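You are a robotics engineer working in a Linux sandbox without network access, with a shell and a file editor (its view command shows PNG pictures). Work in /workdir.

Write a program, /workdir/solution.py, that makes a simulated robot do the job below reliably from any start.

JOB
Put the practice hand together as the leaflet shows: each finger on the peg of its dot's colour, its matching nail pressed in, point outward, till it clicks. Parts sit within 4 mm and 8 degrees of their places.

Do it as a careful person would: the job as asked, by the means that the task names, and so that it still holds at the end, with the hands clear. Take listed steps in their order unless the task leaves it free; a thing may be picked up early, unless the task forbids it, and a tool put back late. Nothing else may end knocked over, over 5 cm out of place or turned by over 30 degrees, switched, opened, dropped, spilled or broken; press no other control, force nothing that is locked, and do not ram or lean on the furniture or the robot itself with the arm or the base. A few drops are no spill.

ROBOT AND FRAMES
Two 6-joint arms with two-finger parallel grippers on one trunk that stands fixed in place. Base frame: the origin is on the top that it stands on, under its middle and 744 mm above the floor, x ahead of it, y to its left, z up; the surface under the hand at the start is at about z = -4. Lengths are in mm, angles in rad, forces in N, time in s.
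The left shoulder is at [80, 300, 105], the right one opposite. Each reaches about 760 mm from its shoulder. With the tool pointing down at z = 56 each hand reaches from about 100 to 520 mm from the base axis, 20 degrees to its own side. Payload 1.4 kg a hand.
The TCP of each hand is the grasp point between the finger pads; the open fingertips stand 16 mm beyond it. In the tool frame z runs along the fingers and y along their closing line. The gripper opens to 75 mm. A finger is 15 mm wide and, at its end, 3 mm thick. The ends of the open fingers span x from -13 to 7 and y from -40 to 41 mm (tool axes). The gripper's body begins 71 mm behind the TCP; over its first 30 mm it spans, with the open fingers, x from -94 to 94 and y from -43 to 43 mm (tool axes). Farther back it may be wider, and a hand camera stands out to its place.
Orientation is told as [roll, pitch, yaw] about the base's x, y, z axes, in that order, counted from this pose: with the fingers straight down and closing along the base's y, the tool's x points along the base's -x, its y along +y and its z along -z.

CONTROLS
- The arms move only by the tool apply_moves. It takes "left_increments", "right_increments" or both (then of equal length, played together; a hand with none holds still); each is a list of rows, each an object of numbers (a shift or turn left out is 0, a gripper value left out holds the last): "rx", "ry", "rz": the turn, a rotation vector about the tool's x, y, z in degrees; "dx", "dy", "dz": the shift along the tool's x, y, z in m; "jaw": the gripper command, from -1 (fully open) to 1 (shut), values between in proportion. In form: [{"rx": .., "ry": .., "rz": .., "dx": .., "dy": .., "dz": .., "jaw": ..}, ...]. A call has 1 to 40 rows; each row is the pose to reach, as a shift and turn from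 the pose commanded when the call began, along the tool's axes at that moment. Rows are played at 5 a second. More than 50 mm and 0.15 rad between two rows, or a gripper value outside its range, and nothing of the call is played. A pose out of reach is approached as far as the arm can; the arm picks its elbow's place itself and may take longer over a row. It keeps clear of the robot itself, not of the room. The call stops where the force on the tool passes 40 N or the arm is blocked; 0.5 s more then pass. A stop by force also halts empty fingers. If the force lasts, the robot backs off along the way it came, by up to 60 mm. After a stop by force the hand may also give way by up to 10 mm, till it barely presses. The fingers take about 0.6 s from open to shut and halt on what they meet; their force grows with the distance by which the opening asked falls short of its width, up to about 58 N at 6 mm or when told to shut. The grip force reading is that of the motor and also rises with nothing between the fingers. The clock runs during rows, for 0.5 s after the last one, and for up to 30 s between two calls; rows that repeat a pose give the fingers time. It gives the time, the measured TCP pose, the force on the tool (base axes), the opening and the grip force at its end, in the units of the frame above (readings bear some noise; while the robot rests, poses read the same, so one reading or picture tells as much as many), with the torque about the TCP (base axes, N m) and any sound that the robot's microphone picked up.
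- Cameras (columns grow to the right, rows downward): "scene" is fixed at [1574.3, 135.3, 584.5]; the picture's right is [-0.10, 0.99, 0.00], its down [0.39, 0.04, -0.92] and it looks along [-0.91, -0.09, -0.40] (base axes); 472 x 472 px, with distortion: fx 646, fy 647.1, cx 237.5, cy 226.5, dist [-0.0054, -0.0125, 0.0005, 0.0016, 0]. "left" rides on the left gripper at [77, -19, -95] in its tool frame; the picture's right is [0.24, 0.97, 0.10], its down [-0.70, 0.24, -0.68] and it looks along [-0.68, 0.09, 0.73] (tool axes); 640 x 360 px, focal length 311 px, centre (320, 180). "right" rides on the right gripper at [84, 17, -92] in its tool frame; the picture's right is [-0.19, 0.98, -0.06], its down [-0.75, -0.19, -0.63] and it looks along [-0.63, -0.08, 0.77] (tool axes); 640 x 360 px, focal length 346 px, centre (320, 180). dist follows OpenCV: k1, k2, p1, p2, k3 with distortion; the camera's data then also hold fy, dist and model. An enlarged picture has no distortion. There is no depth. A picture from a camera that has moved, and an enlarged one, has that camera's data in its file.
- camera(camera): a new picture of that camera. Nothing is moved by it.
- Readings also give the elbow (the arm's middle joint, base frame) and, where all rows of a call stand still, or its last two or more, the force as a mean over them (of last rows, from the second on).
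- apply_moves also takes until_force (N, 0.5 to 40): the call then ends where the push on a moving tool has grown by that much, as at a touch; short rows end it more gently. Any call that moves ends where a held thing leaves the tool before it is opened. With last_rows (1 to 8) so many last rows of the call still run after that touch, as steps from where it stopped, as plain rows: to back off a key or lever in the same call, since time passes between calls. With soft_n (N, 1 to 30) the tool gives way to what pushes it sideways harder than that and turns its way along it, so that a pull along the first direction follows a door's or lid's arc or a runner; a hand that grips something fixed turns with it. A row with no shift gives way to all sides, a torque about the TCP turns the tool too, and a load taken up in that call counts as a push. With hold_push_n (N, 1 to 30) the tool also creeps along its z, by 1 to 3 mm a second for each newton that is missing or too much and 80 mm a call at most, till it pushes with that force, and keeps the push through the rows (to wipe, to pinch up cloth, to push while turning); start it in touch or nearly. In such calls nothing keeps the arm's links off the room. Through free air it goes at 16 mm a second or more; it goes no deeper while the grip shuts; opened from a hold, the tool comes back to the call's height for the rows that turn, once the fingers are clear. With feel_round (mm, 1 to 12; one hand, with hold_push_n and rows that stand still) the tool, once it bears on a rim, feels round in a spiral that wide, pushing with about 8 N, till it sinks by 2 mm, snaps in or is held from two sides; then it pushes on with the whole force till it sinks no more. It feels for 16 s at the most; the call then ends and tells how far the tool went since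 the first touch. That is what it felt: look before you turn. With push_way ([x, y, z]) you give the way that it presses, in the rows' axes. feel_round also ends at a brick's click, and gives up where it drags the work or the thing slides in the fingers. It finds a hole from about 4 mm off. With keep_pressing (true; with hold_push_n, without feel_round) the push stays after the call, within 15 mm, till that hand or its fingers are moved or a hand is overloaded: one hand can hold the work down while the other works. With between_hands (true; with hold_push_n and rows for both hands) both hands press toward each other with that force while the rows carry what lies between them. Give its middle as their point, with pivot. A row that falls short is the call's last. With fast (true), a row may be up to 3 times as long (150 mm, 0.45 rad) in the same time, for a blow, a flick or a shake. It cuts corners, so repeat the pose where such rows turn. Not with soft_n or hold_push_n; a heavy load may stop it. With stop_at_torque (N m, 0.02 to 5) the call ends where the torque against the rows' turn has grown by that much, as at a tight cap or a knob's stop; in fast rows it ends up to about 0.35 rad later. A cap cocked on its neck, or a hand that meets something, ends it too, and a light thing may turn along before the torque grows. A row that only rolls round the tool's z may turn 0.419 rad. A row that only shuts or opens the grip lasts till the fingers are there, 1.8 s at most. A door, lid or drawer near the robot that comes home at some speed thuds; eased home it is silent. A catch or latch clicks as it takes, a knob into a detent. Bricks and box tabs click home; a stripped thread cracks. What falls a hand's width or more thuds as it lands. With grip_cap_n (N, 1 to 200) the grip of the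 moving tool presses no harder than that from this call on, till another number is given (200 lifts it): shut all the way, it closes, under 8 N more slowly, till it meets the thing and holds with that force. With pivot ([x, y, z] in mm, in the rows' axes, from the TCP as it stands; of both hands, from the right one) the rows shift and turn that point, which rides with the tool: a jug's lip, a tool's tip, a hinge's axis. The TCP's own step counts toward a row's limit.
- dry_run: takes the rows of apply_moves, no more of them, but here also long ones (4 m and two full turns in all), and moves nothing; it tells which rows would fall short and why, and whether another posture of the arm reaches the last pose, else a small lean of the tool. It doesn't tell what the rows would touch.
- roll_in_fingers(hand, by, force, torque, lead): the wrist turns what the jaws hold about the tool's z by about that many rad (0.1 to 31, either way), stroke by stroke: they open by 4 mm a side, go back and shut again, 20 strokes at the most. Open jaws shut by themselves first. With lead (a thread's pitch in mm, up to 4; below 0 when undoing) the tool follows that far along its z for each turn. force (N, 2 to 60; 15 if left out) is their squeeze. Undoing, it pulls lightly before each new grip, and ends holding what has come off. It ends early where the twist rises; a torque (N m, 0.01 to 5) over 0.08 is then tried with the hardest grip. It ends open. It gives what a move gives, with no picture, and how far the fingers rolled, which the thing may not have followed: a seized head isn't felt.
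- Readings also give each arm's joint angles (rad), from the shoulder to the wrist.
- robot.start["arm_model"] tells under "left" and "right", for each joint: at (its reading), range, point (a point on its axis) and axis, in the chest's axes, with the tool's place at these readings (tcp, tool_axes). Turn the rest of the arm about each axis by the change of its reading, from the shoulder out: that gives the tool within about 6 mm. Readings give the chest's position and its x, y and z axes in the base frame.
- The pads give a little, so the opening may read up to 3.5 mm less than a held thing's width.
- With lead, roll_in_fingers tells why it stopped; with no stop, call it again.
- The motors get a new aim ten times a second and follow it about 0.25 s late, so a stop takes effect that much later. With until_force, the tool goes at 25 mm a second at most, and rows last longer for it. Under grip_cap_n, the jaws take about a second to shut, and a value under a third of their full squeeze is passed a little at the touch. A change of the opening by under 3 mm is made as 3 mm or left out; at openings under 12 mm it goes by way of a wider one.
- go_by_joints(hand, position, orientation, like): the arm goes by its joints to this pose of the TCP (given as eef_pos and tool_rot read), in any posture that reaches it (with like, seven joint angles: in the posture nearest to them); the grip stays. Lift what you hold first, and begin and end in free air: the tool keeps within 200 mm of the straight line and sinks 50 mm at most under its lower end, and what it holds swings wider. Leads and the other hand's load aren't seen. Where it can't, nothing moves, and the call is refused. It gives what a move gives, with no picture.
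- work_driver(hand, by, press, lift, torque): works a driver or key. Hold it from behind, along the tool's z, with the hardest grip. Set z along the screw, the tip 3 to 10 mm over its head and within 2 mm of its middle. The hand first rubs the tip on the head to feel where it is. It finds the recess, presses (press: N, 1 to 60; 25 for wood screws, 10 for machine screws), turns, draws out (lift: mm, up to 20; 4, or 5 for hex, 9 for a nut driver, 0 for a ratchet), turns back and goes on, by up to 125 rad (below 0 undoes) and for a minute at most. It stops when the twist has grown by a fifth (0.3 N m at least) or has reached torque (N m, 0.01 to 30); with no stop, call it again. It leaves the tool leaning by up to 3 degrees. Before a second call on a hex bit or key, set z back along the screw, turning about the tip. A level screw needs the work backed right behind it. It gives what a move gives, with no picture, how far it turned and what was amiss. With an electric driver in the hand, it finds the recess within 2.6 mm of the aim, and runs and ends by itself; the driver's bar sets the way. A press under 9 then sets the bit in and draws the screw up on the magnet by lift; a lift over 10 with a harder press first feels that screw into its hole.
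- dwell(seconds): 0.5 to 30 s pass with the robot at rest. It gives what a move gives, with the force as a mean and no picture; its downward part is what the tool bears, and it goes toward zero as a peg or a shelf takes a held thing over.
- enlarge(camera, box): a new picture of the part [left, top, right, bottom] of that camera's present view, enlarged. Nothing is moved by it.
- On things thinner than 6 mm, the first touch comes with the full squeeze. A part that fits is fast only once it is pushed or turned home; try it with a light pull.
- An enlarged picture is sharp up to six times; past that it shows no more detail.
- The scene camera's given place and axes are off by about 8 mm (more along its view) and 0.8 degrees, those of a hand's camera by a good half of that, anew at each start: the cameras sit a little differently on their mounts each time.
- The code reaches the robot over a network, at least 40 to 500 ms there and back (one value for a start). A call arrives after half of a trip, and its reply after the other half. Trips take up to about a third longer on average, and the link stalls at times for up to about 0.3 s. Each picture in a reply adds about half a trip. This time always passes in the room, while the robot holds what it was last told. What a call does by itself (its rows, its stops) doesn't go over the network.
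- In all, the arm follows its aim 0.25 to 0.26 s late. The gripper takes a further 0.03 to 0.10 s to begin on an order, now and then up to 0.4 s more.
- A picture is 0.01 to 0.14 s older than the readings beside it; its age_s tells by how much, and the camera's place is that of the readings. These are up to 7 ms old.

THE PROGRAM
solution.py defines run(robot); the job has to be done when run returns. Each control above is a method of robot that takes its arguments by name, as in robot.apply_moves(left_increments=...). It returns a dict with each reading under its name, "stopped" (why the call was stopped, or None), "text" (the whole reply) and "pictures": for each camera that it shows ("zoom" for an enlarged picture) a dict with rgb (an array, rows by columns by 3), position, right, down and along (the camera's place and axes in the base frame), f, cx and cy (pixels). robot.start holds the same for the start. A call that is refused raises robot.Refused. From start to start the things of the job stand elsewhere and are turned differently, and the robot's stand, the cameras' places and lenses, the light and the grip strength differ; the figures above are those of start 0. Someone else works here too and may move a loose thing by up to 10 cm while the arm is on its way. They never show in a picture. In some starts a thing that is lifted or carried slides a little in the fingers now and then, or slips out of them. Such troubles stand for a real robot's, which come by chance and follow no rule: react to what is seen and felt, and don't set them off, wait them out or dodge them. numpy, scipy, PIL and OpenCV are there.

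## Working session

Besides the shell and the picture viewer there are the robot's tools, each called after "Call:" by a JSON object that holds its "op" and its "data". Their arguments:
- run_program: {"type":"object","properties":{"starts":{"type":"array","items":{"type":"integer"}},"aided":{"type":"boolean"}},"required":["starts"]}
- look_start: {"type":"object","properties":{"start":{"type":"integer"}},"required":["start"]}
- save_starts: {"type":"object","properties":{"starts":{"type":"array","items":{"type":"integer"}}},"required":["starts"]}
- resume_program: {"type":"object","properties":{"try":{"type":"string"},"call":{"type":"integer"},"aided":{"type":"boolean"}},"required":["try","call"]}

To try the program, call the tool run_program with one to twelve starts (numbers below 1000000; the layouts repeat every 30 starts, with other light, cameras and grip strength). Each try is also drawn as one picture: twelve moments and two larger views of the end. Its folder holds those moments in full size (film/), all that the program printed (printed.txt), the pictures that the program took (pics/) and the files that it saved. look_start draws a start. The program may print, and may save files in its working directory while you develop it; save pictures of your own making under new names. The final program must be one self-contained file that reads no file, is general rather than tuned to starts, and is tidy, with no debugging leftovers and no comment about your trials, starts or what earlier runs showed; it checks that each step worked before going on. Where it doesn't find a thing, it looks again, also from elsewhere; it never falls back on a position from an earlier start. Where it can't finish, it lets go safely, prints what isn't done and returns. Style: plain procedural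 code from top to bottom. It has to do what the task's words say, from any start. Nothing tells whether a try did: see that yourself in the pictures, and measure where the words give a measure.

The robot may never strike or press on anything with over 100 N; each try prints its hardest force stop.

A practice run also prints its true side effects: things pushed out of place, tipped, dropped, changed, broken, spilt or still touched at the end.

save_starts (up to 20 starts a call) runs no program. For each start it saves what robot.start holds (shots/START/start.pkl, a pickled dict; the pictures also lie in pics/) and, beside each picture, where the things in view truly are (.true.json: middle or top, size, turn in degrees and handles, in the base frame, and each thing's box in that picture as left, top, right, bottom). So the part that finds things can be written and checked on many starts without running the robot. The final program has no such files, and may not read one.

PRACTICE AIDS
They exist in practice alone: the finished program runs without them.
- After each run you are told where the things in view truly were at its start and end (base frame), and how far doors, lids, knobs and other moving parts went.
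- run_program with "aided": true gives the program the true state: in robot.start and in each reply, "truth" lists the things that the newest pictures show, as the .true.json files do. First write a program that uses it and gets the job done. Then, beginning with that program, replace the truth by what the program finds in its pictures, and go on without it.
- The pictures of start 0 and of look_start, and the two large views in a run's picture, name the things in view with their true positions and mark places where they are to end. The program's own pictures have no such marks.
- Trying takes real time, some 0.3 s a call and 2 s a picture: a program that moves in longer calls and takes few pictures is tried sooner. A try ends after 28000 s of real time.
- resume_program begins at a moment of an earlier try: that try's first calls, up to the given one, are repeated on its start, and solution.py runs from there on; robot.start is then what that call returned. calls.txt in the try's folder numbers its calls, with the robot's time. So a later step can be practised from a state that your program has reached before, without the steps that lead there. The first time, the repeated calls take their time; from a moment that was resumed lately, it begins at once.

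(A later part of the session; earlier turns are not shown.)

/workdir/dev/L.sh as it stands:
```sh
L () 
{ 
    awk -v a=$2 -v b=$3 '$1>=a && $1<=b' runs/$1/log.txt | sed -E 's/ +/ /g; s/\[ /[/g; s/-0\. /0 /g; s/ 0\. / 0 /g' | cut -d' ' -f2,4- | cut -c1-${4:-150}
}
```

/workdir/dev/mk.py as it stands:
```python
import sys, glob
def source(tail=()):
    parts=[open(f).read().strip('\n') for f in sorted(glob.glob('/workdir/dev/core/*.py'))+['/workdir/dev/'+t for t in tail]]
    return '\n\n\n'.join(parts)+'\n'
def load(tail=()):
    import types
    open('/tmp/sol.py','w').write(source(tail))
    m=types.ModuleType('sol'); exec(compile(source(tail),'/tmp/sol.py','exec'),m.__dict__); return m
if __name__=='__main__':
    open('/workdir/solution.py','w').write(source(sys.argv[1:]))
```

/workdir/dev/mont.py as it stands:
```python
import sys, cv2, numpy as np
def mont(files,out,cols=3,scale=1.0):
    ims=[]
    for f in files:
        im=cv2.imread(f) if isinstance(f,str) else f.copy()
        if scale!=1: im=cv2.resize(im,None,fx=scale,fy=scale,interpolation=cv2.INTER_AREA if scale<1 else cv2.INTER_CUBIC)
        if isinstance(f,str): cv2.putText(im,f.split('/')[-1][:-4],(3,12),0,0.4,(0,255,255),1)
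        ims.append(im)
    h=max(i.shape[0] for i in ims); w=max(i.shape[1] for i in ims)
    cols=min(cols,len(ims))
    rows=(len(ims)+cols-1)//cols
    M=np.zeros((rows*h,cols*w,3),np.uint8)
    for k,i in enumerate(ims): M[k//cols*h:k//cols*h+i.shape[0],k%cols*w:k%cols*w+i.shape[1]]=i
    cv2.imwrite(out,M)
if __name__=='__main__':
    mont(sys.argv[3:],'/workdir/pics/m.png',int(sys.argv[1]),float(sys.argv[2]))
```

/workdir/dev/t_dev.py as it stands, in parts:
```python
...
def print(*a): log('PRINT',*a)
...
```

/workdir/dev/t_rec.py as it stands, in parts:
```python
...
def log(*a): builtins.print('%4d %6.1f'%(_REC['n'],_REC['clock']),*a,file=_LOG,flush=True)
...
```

View /workdir/pics/m.png

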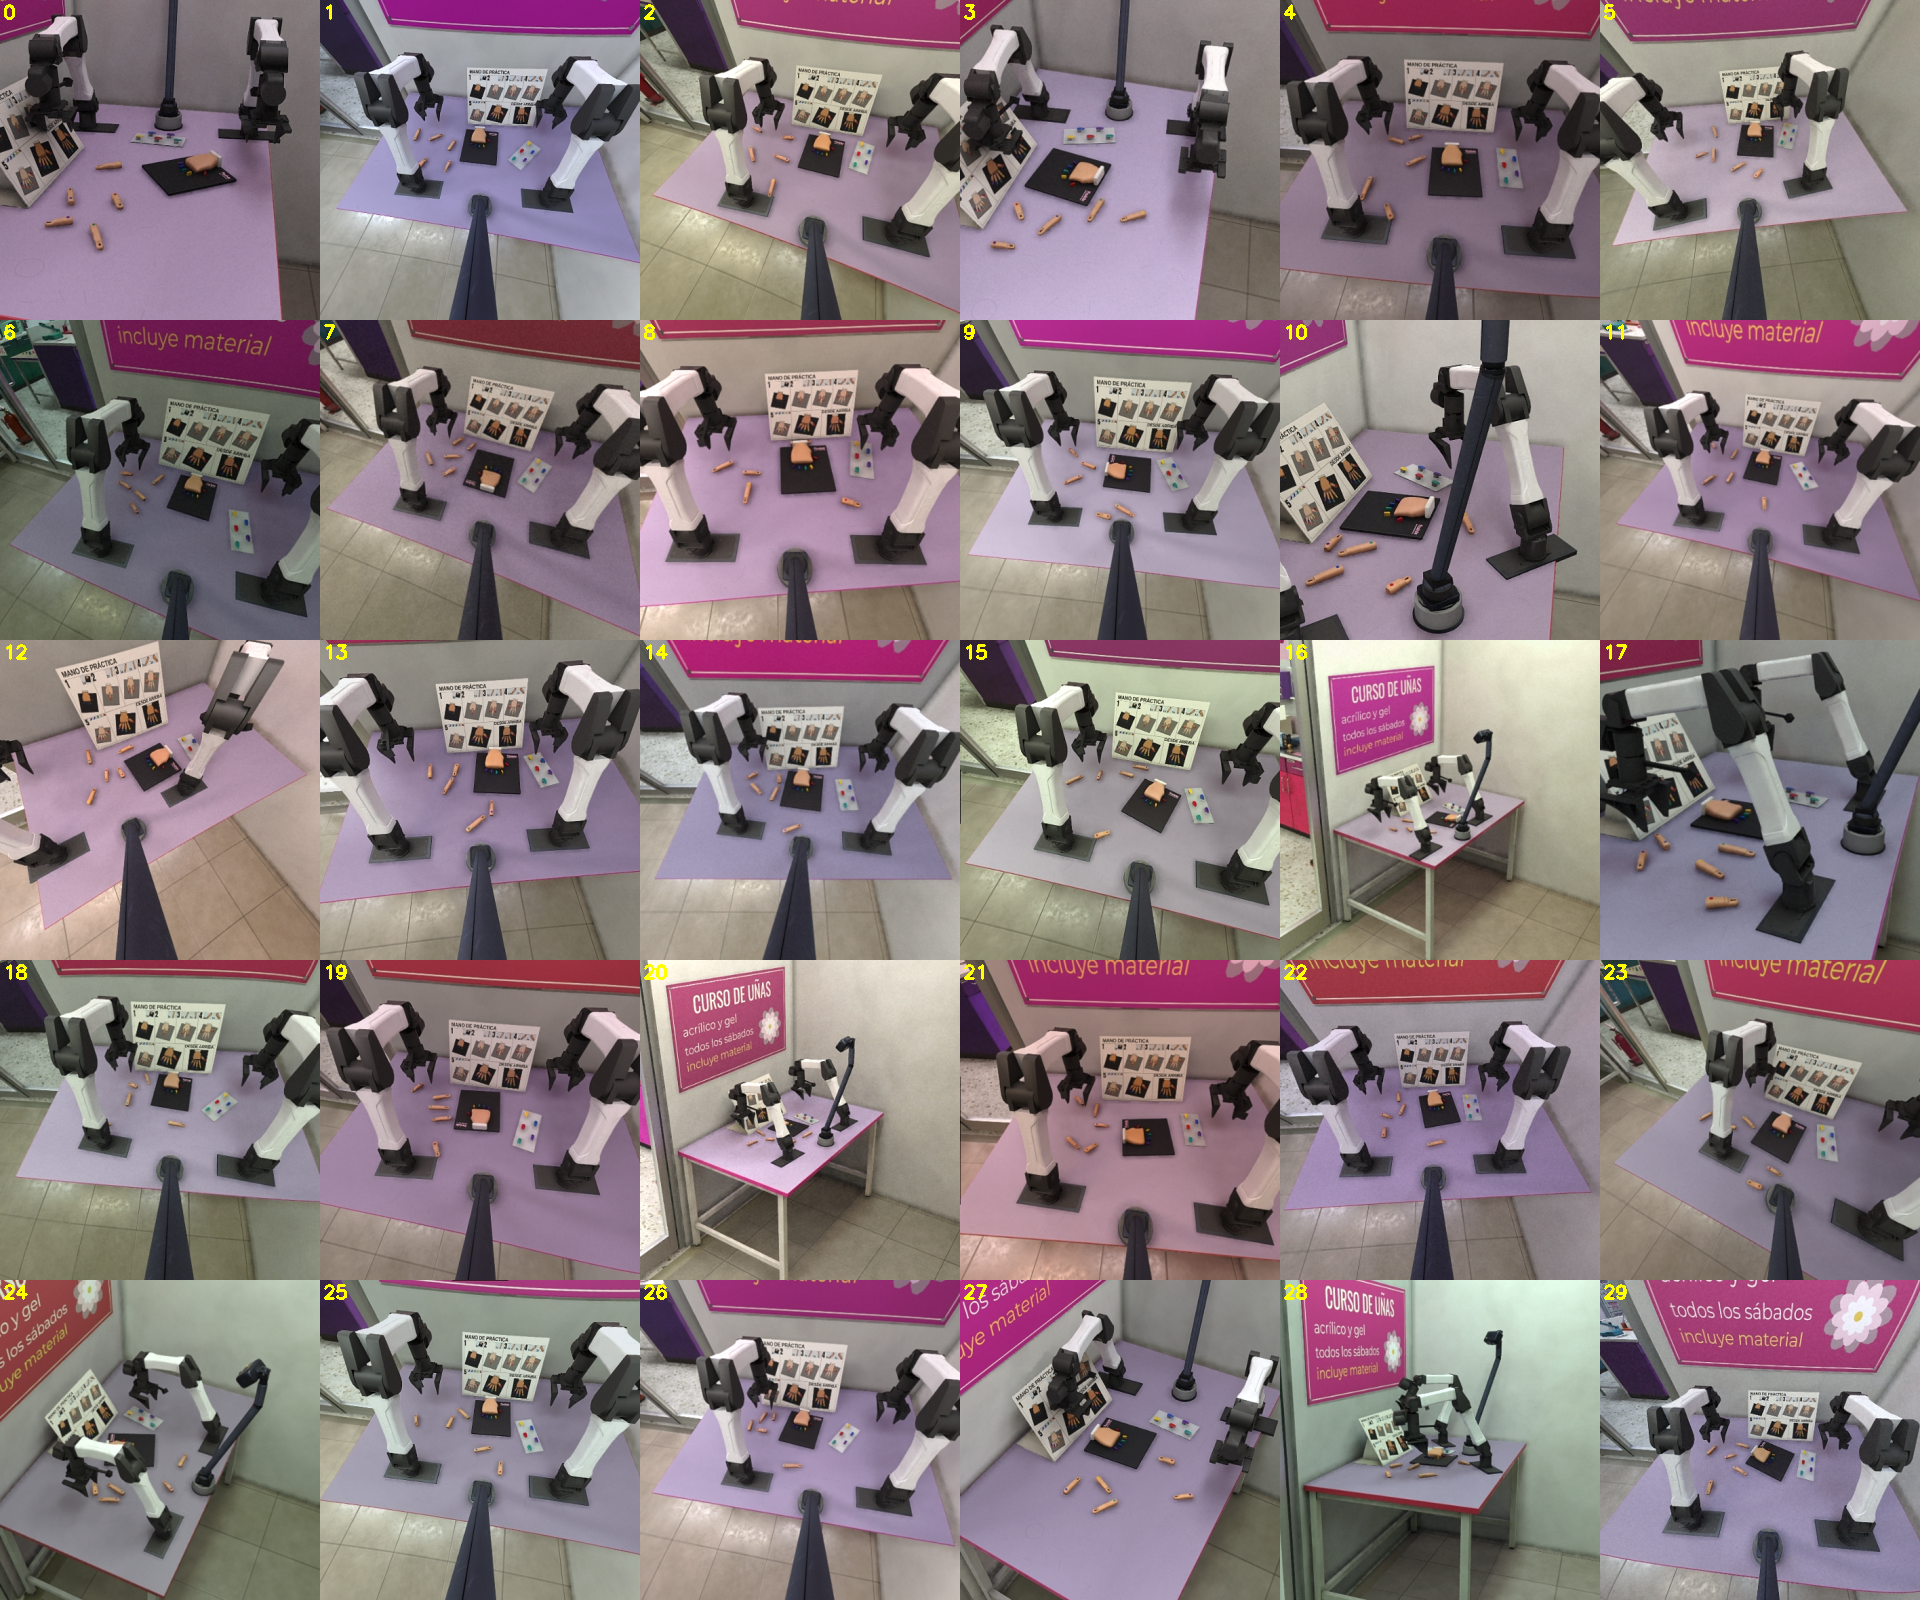

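```bash
cd /workdir && . dev/L.sh; L 021_start51 498 600 | grep -v -E "find.*False|measure . (tef|blf|yef|puf|ref|bob|hoh|lel|[^t].n)|find . [^t]" | cut -c1-125 | head -42; python3 dev/tr.py 021_start51 0.6 $(grep "measure r ten" runs/021_start51/log.txt | head -4 | awk '{print $1}')
```

```text
504 measure r ten:0 NOT teal nail cam [0. 0 0.] [0. 0 0. 0 0. 0.]
504 STEP look_for teal nail 1
515 measure r ten:0 NOT teal nail cam [0. 0 0.] [0. 0 0. 0 0. 0.]
515 find r teal nail True ten:0 ('holder', array([407., -210., 6., -66., -6., -158.]))
515 PRINT no hand can take the teal nail
515 STEP look_for teal nail 0
526 measure r ten:41 NOT teal nail cam [0 0 0.] [0. 0 0 0 0. -0.]
526 find r teal nail True ten:0 ('holder', array([417., -208., 5., 54., 2., -160.]))
526 STEP pick teal nail right [1.6 -3.2 4.1] p-16 r30 k0 t holder
531 measure r ten:98 cam [0 0 -0.] [-0.6 0.8 0.5 1.5 0.1 1.7]
534 lower 18.0 +0 [-1. 0.3 -1.5] [0.2 -0.2 -0.2] lag [0. 2. 2. 1. 1. -1.]
536 measure r ten:95 cam [0. 0.1 0 ] [0.4 -1. -0.1 0.4 -0.1 0.8]
543 lower 0.0 +4 [0.1 1.2 3.1] [-0.4 0.3 0.1] lag [5. 27. 13. -20. -24. 3.]
543 PRINT something is in the way of the right hand
544 STEP pick teal nail right [0.7 -2.6 5. ] p-8 r20 k0 t holder
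548 measure r ten:94 cam [0. 0 0.] [0.3 -0.2 0.1 0 -0.1 0.3]
551 lower 18.0 +0 [1. -0.4 -0.2] [-0.2 -0.1 -0.2] lag [3. 1. 6. 1. 0 -3.]
553 measure r ten:95 cam [0 0 -0.] [0.1 0.4 -0.1 0.1 -0.1 0.2]
560 lower 0.0 +4 [1.4 0.3 2.3] [-0.7 0.2 0 ] lag [2. 17. 16. -5. -14. -1.]
560 PRINT something is in the way of the right hand
561 STEP pick teal nail right [0.7 -2.6 4.9] p-8 r20 k0 t holder
565 measure r ten:95 cam [0 0 -0.] [-0.2 0.5 -0.3 0.1 -0.1 -0.1]
568 lower 18.0 +0 [-1.2 -0.4 0.3] [0.2 0.1 0 ] lag [1. 8. 5. -11. -3. -4.]
570 measure r ten:95 cam [0. -0.1 0 ] [0.8 0.7 0.6 0 -0.1 0.1]
577 lower 0.0 +4 [2. 1.6 2.3] [-0.7 0.1 0 ] lag [-3. 15. 14. 10. -11. 4.]
577 PRINT something is in the way of the right hand
578 STEP pick teal nail right [1.8 -3.4 3.7] p-16 r30 k0 t holder
582 measure r ten:95 cam [-0.1 0 0 ] [-0.7 0.5 -0.7 0.3 -0.1 -0.1]
585 lower 18.0 +0 [0 -0.6 0.2] [0 -0.1 0.1] lag [-2. 6. 7. -5. 6. 3.]
587 measure r ten:97 cam [0. 0 -0.] [0.1 0 0.1 0 0. 0.1]
594 lower 0.0 +4 [0.8 0.9 2.7] [-0.6 0.4 0.1] lag [2. 21. 16. -12. -31. 3.]
594 PRINT something is in the way of the right hand
595 STEP pick teal nail right [1.8 -3.4 3.7] p-16 r30 k0 t holder
599 measure r ten:92 cam [0. 0 0.] [0. -1. 0.2 -0.1 0 0.1]
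455 ['teal nail']
460 ['teal nail']
467 ['teal nail']
470 ['teal nail']
```

View /workdir/pics/m.png

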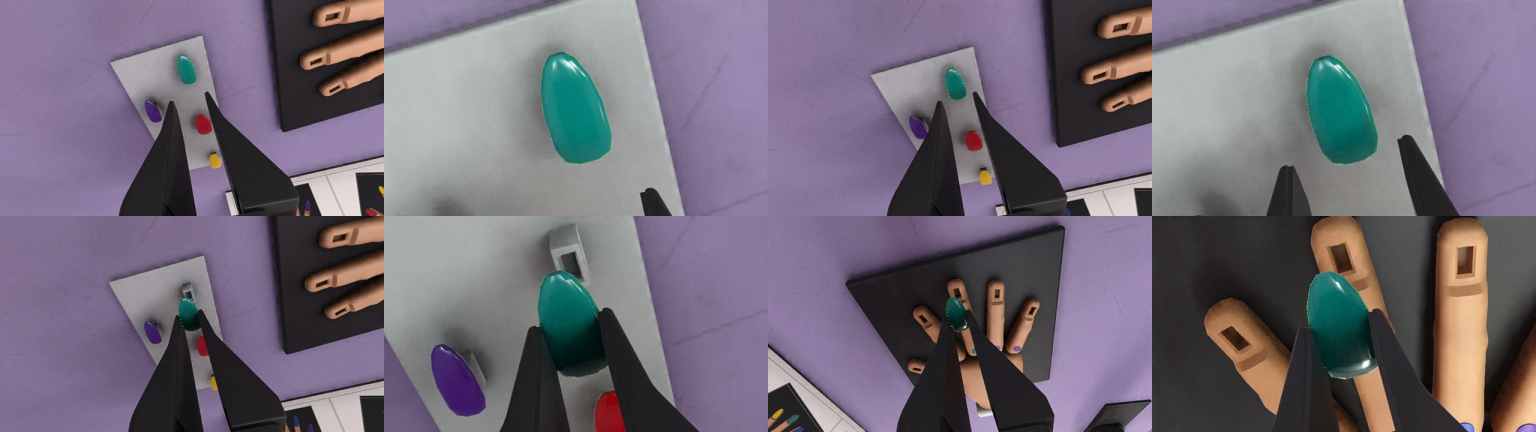

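```bash
cd /workdir && . dev/L.sh; L 021_start51 463 493 | cut -c1-135; echo; L 021_start40 432 560 | grep -v -E "find.*False|measure . (tef|blf|yef|puf|ref|bob|hoh|lel)|lower 1" | cut -c1-125; python3 dev/tr.py 021_start51 0.6 $(awk '$1>470 && $1<495 && /measure r/ {print $1}' runs/021_start51/log.txt | tail -2) 536
```

```text
463 lower 0.0 +0 [-0.5 -0.1 -0.1] [0.1 -0.1 -0.1] lag [-2. 2. 6. -5. -1. -2.]
467 measure r ten:90 cam [0 0 -0.] [0.3 -0.2 0 0.1 -0.2 0.4]
467 STEP insert teal nail right [0.1 -2.3 5. ] p0 r0 k0 t
470 measure r ten:84 cam [0. 0 -0.] [0.1 -0.2 0.1 -0.1 -0.6 0.2]
472 measure r ten:85 bob:91 puf:92 tef:97 blf:99 ref:92 yef:90 cam [-0.2 -0.1 0 ] [0. -0.1 0.1 -0.1 -0.3 0.1]
474 lower 14.7 +0 [0.2 0.1 1.3] [0.2 -0.1 -0.1] lag [1. 9. 5. -4. 1. -1.]
476 measure r ten:88 bob:87 puf:94 tef:95 blf:98 ref:90 yef:95 cam [-0.1 -0.1 0.3] [0 -0.1 0.1 -0.1 -0.1 0 ]
480 lower 5.7 +1 [-0.1 0 -0.9] [-0.1 0 0.1] lag [0. 5. 2. -1. -1. 0.]
481 press 0 4.5 [-0.3 0.3 4.5] [-0.1 0 0.1] F [1.9, 1.2, 4.9] 12.8 rel [-0.2 0.4 4.5 0 0.1 -0.1]
482 press 4 4.0 [0 -0.1 4. ] [0.1 -0.2 0.2] F [-3.2, -1.4, 6.0] 12.8 rel [0 -0.1 4. 0.2 -0.1 -0.2]
483 press 11 4.0 [-0.6 0.3 4. ] [0 -0.2 0 ] F [0.7, 0.9, 16.1] 12.8 rel [-0.5 0.5 4. 0.2 0 0. ]
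484 press 18 3.0 [-0.9 -0.2 3. ] [-0.2 -0.1 0.1] F [-0.6, -0.1, 18.7] 12.8 rel [-1. 0 3. 0.1 0.2 -0.1]
485 press 24 -1.5 [-1.8 -2. -1.5] [-0.6 0.4 0 ] F [0.6, -0.6, 24.8] 12.8 rel [-2.3 -1.6 -1.5 -0.4 0.7 0 ]
486 press 29 -5.5 [-3.9 -3.4 -5.4] [-1.4 0.8 0 ] F [1.7, 1.0, 28.9] 12.8 rel [-4.7 -2.6 -5.4 -0.8 1.5 0 ]
487 press 3 0.1 [-0.5 -1.6 0.1] [0 0.5 -0.1] F [0.1, -0.8, 4.8] 12.8 rel [-0.8 -1.5 0.1 -0.5 0 0.2]
492 measure r ten:0 bob:89 puf:87 tef:98 blf:93 ref:96 yef:92 NOT teal nail cam [0. 0 0.] [0. 0 0. 0 0. 0.]
492 PRINT the teal nail is not where it was
492 STEP look_for teal nail 0

434 measure r ten:99 cam [-0.1 -0.1 -0.1] [0.6 -1.8 0.5 0.1 -0.1 -0.2]
439 measure r ten:98 cam [0 0 -0.1] [0.1 -0.4 0.1 0.1 -0.1 -0.1]
442 lower 0.0 +0 [0 0.4 0.3] [0.1 -0.1 0.1] lag [-5. 1. 7. -6. 3. 3.]
446 measure r ten:79 cam [0. 0 -0.] [0.5 -0.1 0 -0.4 0.6 -0.2]
446 STEP insert teal nail right [0.1 -3. 6.8] p-7 r0 k0 r
449 measure r ten:61 NOT teal nail cam [0. 0 0.] [0 0 0. 0 0 -0.]
449 choose teal nail False [0.1 -3. 6.8] p-7 r0 k0 r
449 PRINT the teal nail does not show in the jaws
450 STEP set_down teal nail right [0.1 -3. 6.8] p-7 r0 k0 r [245. 5. 1. 6. -18. -140.]
454 lower 2.0 +0 [0.2 0.3 -0.1] [0.1 0.2 0.1] lag [1. 1. 7. -3. 1. 7.]
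455 press 1 -0.3 [-0.3 0.2 -0.3] [0 0.3 -0.1] F [0.5, 0.0, 1.9] 14.4 rel [155.7 79.4 -17.5 12.5 9.9 78.7]
459 measure r ten:100 cam [-0.3 0.1 0 ] [0.7 0.1 -0.1 0.3 0 -0.1]
459 STEP look_for teal nail 0
472 measure l ten:97 cam [0. -0.1 0 ] [-0.1 0 0 0 0 0 ]
472 STEP pick teal nail right [0. -2.6 7.4] p-16 r0 k0 r None
477 measure r ten:95 cam [0. 0 -0.1] [-0.4 -0.6 0.1 0.1 -0.2 0 ]
482 measure r ten:98 cam [0 0 -0.1] [0. -0.2 0 0. -0.1 -0.1]
485 lower 0.0 +0 [0. 0 -0.2] [0.1 0 0.1] lag [-2. 5. -2. 3. 6. 4.]
489 measure r ten:81 cam [0 0 0.] [0.4 0.4 -0.4 0.1 0.3 0.3]
489 STEP insert teal nail right [0.1 -2.9 6.7] p-15 r0 k0 r
492 measure r ten:51 NOT teal nail cam [0. 0 0.] [0 0 0 0. 0 0.]
492 choose teal nail True [0.1 -3.5 6.4] p-16 r0 k0 r
494 measure r ten:56 bob:99 tef:99 yef:97 puf:97 blf:99 cam [0.1 -0.1 0 ] [0. 0.1 0.1 0.3 -0.1 -0.1]
498 measure r ten:49 bob:99 tef:97 yef:93 puf:99 blf:100 NOT teal nail cam [0.1 0.1 0 ] [0 0 0 0 0 0.]
502 lower 6.1 +1 [0.3 -0.5 0.8] [-0.2 -0.1 0.1] lag [-1. 2. 1. -4. -1. 1.]
503 press 0 4.8 [0.8 1.2 4.8] [-0.1 -0.3 0 ] F [-3.1, -1.7, 1.7] 14.4 rel [0.2 -1.5 4.8 -0.3 -0.1 0 ]
504 press 4 3.5 [0.2 1.6 3.6] [-0.2 -0.7 -0.1] F [-0.7, 0.9, 5.5] 14.4 rel [0.9 -1.5 3.5 -0.7 -0.1 0.1]
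505 press 11 1.2 [-0.3 1.3 1.2] [-0.1 -0.4 -0.1] F [-1.1, -1.1, 10.5] 14.4 rel [1.1 -0.8 1.2 -0.4 -0.1 0.1]
506 TEXT ['heard: snap'] None
506 press 18 -2.7 [-1.3 0.7 -2.7] [-0.3 0 0 ] F [0.4, -0.8, 16.9] 14.4 snap rel [1.5 0.3 -2.7 0 -0.3 0.1]
507 press 3 -0.3 [0.3 0.9 -0.3] [-0.2 -0.2 0 ] F [0.8, 1.5, 2.8] 14.4 rel [0.4 -1. -0.3 -0.2 -0.2 0 ]
512 measure r ten:89 bob:99 tef:100 yef:94 puf:100 blf:100 cam [-0.2 -0.3 0 ] [-0.1 -0.1 1. -0.7 0.1 0.3]
512 SEATED teal nail [-0.1 -0.1 1. -0.7 0.1 0.3] 1
512 STEP pick blue nail right [0. -2.9 8.1] p32 r0 k0 t holder
516 measure r bln:99 cam [0.2 0.2 0.1] [1.1 -0.8 0 0 0. 0.1]
521 measure r bln:78 cam [0.1 -0.1 -0.1] [1.2 0.7 0 0. 0 0.2]
524 lower 0.0 +0 [0 -0.2 -0.1] [-0.3 -0.3 0 ] lag [0. 10. -10. 7. -4. 0.]
528 measure r bln:61 NOT blue nail cam [0. 0 0.] [0. 0 0. 0 0. 0.]
528 choose blue nail True [-0.2 -2.1 9.3] p36 r0 k0 t
528 STEP set_down blue nail right [-0.2 -2.1 9.3] p36 r0 k0 t [236. -8. 3. -35. 12. -35.]
531 measure r bln:65 NOT blue nail cam [0. 0 0.] [0. 0 0. 0 0. -0.]
531 choose blue nail True [-0.2 -1.8 8.4] p33 r0 k0 t
534 lower 2.0 +0 [-0.5 0.3 -0.6] [0.2 0 -0.2] lag [-4. 3. 2. -1. 6. -3.]
535 press 1 -0.8 [0.3 0.1 -0.8] [0. 0.1 0 ] F [-0.4, -0.6, 1.3] 13.7 rel [171.4 118.2 -17. -5.8 51.6 -156.4]
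539 measure r bln:44 NOT blue nail cam [0 0 -0.] [0 0 0. 0 0 0.]
539 PRINT the blue nail is not where it was
539 STEP look_for blue nail 0
551 measure r bln:97 cam [3.1 -0.8 -0.3] [-0.3 -9.1 -6.6 0.8 1.9 -3.5]
551 STEP pick blue nail left [0.5 -2.4 4.8] p3 r9 k-16 t None
556 measure l bln:41 NOT blue nail cam [0. 0 0.] [0. 0 0 0. 0 -0.]
556 PRINT the blue nail is not where it was
557 STEP look_for blue nail 0
476 ['teal nail', 'board', 'purple finger', 'teal finger', 'blue finger', 'red finger', 'yellow finger']
492 ['board', 'purple finger', 'teal finger', 'blue finger', 'red finger', 'yellow finger']
536 ['teal nail']
```

View /workdir/pics/m.png

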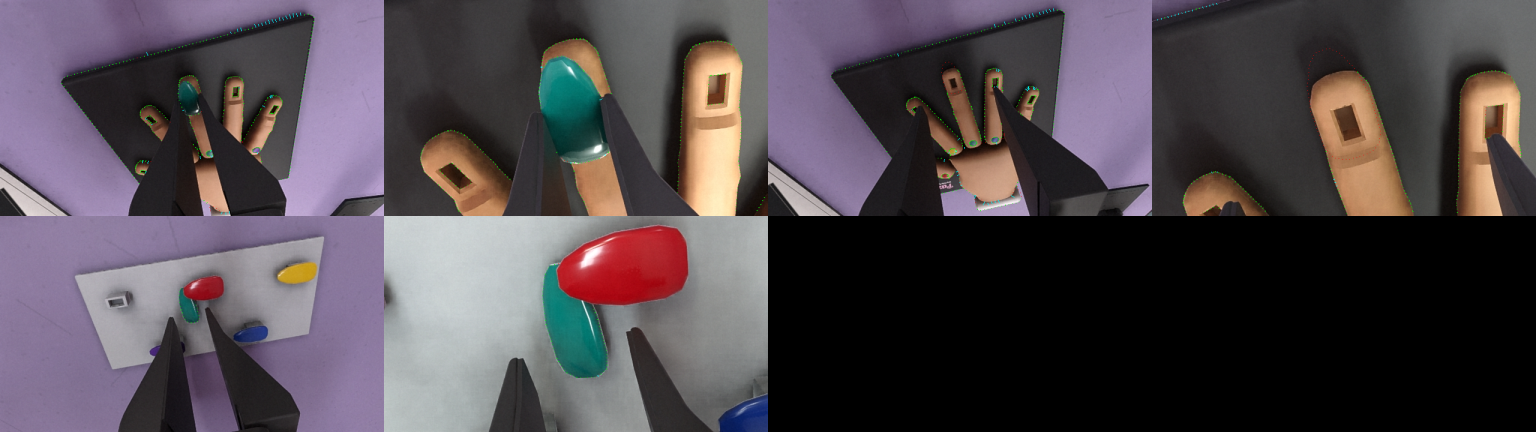

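```bash
cd /workdir; cat > dev/pr.py <<'E'
import re,sys,glob,numpy as np
np.set_printoptions(precision=1,suppress=True,linewidth=200)
rows=[]
vec=lambda s:[float(x) for x in s.split()]
for pat in sys.argv[1:]:
  for d in sorted(glob.glob(f'/workdir/runs/{pat}*')):
    cur=None; way='?'
    for l in open(d+'/log.txt'):
        if 'STEP' in l or 'PLAN' in l:
            m=re.search(r' ([rt])( |$)',l[30:].rstrip()); way=m[1] if m else '?'; kind='nail' if 'nail' in l else 'finger'; col=l.split()[4 if 'STEP' in l else 3]
        m=re.search(r'^ *(\d+).*press (\d+) (\S+) .*rel \[(.*)\]',l)
        if m:
            if m[2]=='0': cur=dict(d=d[-11:],n=int(m[1]),kind=kind,way=way,col=col,h={},rel={},snap=None); rows.append(cur)
            if cur and int(m[1])<cur['n']+9:
                cur['h'][int(m[2])]=float(m[3]); cur['rel'][int(m[2])]=vec(m[4])
                if 'snap' in l: cur['snap']=int(m[2])
        m=re.search(r'SEATED.*?\[(.*?)\]',l)
        if m and cur and 'seat' not in cur: cur['seat']=vec(m[1])
P=[0,5,25,50,75,95,100]
for kind in('finger','nail'):
    R=[r for r in rows if r['kind']==kind]; good=[r for r in R if (r['snap'] if kind=='nail' else 11 in r['h'])]
    print(kind,len(R),'good',len(good))
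    for f in(0,4,11): print('  h',f,np.percentile([r['h'][f] for r in good if f in r['h']],P))
    for w in 'rt?':
        g=[r for r in good if r['way']==w]
        if g: A=np.array([r['rel'][4] for r in g]); B=np.array([r['seat'] for r in g if 'seat' in r]); print('  ',w,len(g),'rel4',A.mean(0),A.std(0),'seat',B.mean(0),B.std(0))
    if kind=='nail': print('  snap at',np.unique([r['snap'] for r in good],return_counts=True))
    for r in R:
        if r not in good: print('   BAD',r['d'],r['n'],r['col'],r['way'],list(r['h'].values()),np.array(r['rel'][4][:2]))
E
python3 dev/pr.py 019 021; python3 dev/tr.py 021_start40 0.6 449 498 528 556
```

```text
449 []
498 ['board', 'teal finger', 'yellow finger', 'purple finger', 'blue finger']
528 []
556 []Traceback (most recent call last):
  File "/workdir/dev/pr.py", line 10, in <module>
    m=re.search(r' ([rt])( |$)',l[30:].rstrip()); way=m[1] if m else '?'; kind='nail' if 'nail' in l else 'finger'; col=l.split()[4 if 'STEP' in l else 3]
                                                                                                                        ~~~~~~~~~^^^^^^^^^^^^^^^^^^^^^^^^^
IndexError: list index out of range
```

View /workdir/pics/m.png

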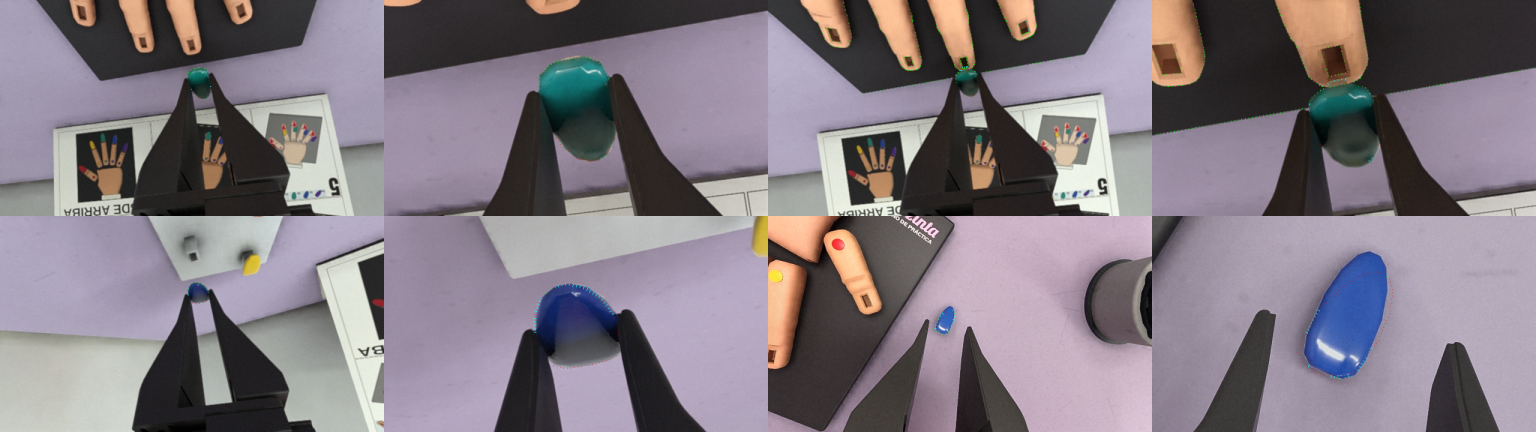

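```bash
cd /workdir && sed -i "s/col=l.split()\[4 if 'STEP' in l else 3\]/col=(l.split()+[''])[4 if 'STEP' in l else 3]/" dev/pr.py; grep PLAN runs/019_start8/log.txt | head -2; python3 dev/pr.py 019; python3 dev/pr.py 021
```

```text
 291  279.1 PLAN teal finger None right grip [  0.3 -72.1   6. ] [ 0.18  0.   -0.98] r [ 164.   13.    0.   -0.   -0. -131.] 1s
 308  304.7 PLAN teal finger right right grip [  0.5 -70.4   5.6] [ 0.17 -0.01 -0.99] r [121.  22.   0.   0.   0.  86.] 1s
finger 57 good 50
  h 0 [0.3 0.4 1.2 1.7 3.  4.5 5.4]
  h 4 [-0.5 -0.4  0.   0.3  0.8  1.5  3.5]
  h 11 [-2.3 -1.9 -1.2 -0.9 -0.6 -0.1  2.1]
   r 20 rel4 [ 0.1  0.8  0.1  0.1 -0.1  0. ] [0.6 0.7 0.3 0.2 0.2 0.1] seat [-0.1  0.9 -0.1 -0.3  0.1 -0.1] [0.2 0.1 0.1 0.1 0.4 0.2]
   t 30 rel4 [-0.1  0.5  0.8  0.2  0.  -0. ] [0.7 0.6 0.8 0.2 0.2 0.1] seat [ 0.1  0.4  0.7 -0.4 -0.1 -0.1] [0.2 0.2 0.1 0.2 0.4 0.4]
   BAD 019_start10 182 blue r [10.6, 10.0] [-0.6 -1.4]
   BAD 019_start10 197 blue r [11.1, 10.4] [ 0.6 -2. ]
   BAD 019_start14 389 red r [11.2, 10.5] [ 0.6 -1.1]
   BAD /019_start2 283 yellow t [10.6, 9.9] [-0.3  0.6]
   BAD /019_start9 282 yellow r [11.5, 10.3] [ 0.1 -0.9]
   BAD /019_start9 298 yellow r [10.2, 9.4] [0.5 0.3]
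   BAD /019_start9 313 yellow r [11.4, 10.9] [-0.5 -1.2]
nail 46 good 43
  h 0 [0.4 1.2 4.1 4.7 5.  5.5 5.8]
  h 4 [-0.1  0.5  2.7  3.5  3.9  4.4  4.7]
  h 11 [-1.3 -0.7  0.1  1.4  2.2  3.2  3.9]
   r 4 rel4 [-0.2 -0.8  2.9 -0.4  0.1  0. ] [0.5 1.  0.4 0.1 0.1 0.1] seat [-0.2 -0.   0.8  0.1  0.   0. ] [0.1 0.2 0.6 0.4 0.3 0.3]
   t 39 rel4 [0.  0.1 3.  0.1 0.1 0. ] [0.3 0.4 1.4 0.2 0.2 0.1] seat [ 0.1 -0.3  0.5  0.3 -0.1 -0.2] [0.1 0.2 0.2 0.1 0.2 0.6]
  snap at (array([ 3, 11, 18, 24, 29]), array([ 1,  2, 32,  7,  1]))
   BAD /019_start2 505 blue t [5.0, 4.4, 3.4, 2.7, 1.3, -2.9, 4.3] [-1.5  0.9]
   BAD /019_start2 683 red t [4.8, 4.3, 3.7, 3.1, 1.5, -1.0, 3.6] [-0.6  1. ]
   BAD /019_start2 704 red t [3.9, 3.4, 2.7, 2.2, 1.4, -1.0, 2.9] [0.1 1.8]
finger 43 good 39
  h 0 [-0.5  0.1  1.   1.5  2.6  3.9  4.8]
  h 4 [-1.8 -1.   0.1  0.3  0.6  1.5  2.7]
  h 11 [-2.7 -2.1 -1.2 -0.8 -0.6 -0.3 -0.1]
   r 26 rel4 [ 0.3  0.9  0.   0.2 -0.1 -0. ] [0.5 0.8 0.6 0.2 0.2 0.1] seat [-0.   0.9 -0.2 -0.2  0.2 -0. ] [0.3 0.1 0.4 0.6 0.4 0.2]
   t 13 rel4 [-0.2  0.1  0.9  0.1  0.1  0. ] [0.6 0.5 0.8 0.1 0.2 0.1] seat [-0.1  0.3  0.8 -0.4  0.2  0.1] [0.3 0.2 0.1 0.1 0.4 0.2]
   BAD 021_start37 315 purple r [11.1, 10.3] [-0.3 -0.6]
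   BAD 021_start37 330 purple r [11.7, 11.2] [-1.3 -0.9]
   BAD 021_start49 287 teal r [10.8, 10.0] [-0.7 -1.3]
   BAD 021_start49 411 yellow r [10.9, 10.3] [-0.4 -0.8]
nail 28 good 23
  h 0 [0.5 0.9 1.4 3.3 4.3 5.2 5.4]
  h 4 [-0.5 -0.3  0.1  0.8  3.   3.8  3.9]
  h 11 [-2.  -1.5 -0.9 -0.3  0.5  1.9  2.2]
   r 12 rel4 [ 0.3 -0.5  1.5 -0.2  0.1  0. ] [0.5 0.7 1.4 0.2 0.1 0.1] seat [-0.1 -0.   0.7 -0.2  0.1 -0.1] [0.1 0.2 0.2 0.3 0.3 0.4]
   t 11 rel4 [ 0.4  0.1  1.4  0.2  0.1 -0. ] [0.6 0.4 1.6 0.2 0.3 0.1] seat [ 0.1 -0.3  0.5  0.3 -0.2 -0.4] [0.2 0.1 0.2 0.2 0.3 0.6]
  snap at (array([11, 18, 24]), array([ 1, 15,  7]))
   BAD 021_start37 432 teal r [4.0, 2.5, -0.5, -2.9, -4.3, -6.7, 0.5] [-0.5 -0.1]
   BAD 021_start43 572 yellow t [4.9, 4.2, 3.1, 0.5, -0.8, -4.6, 2.1] [0.6 0.8]
   BAD 021_start43 669 red t [5.1, 4.6, 3.7, 2.6, 1.6, -3.6, 1.0] [0.6 1.7]
   BAD 021_start49 764 teal r [3.6, 1.5, 0.8, -0.6, -1.7, -4.7, 1.9] [0.  0.4]
   BAD 021_start51 481 teal t [4.5, 4.0, 4.0, 3.0, -1.5, -5.5, 0.1] [-0.  -0.1]
```

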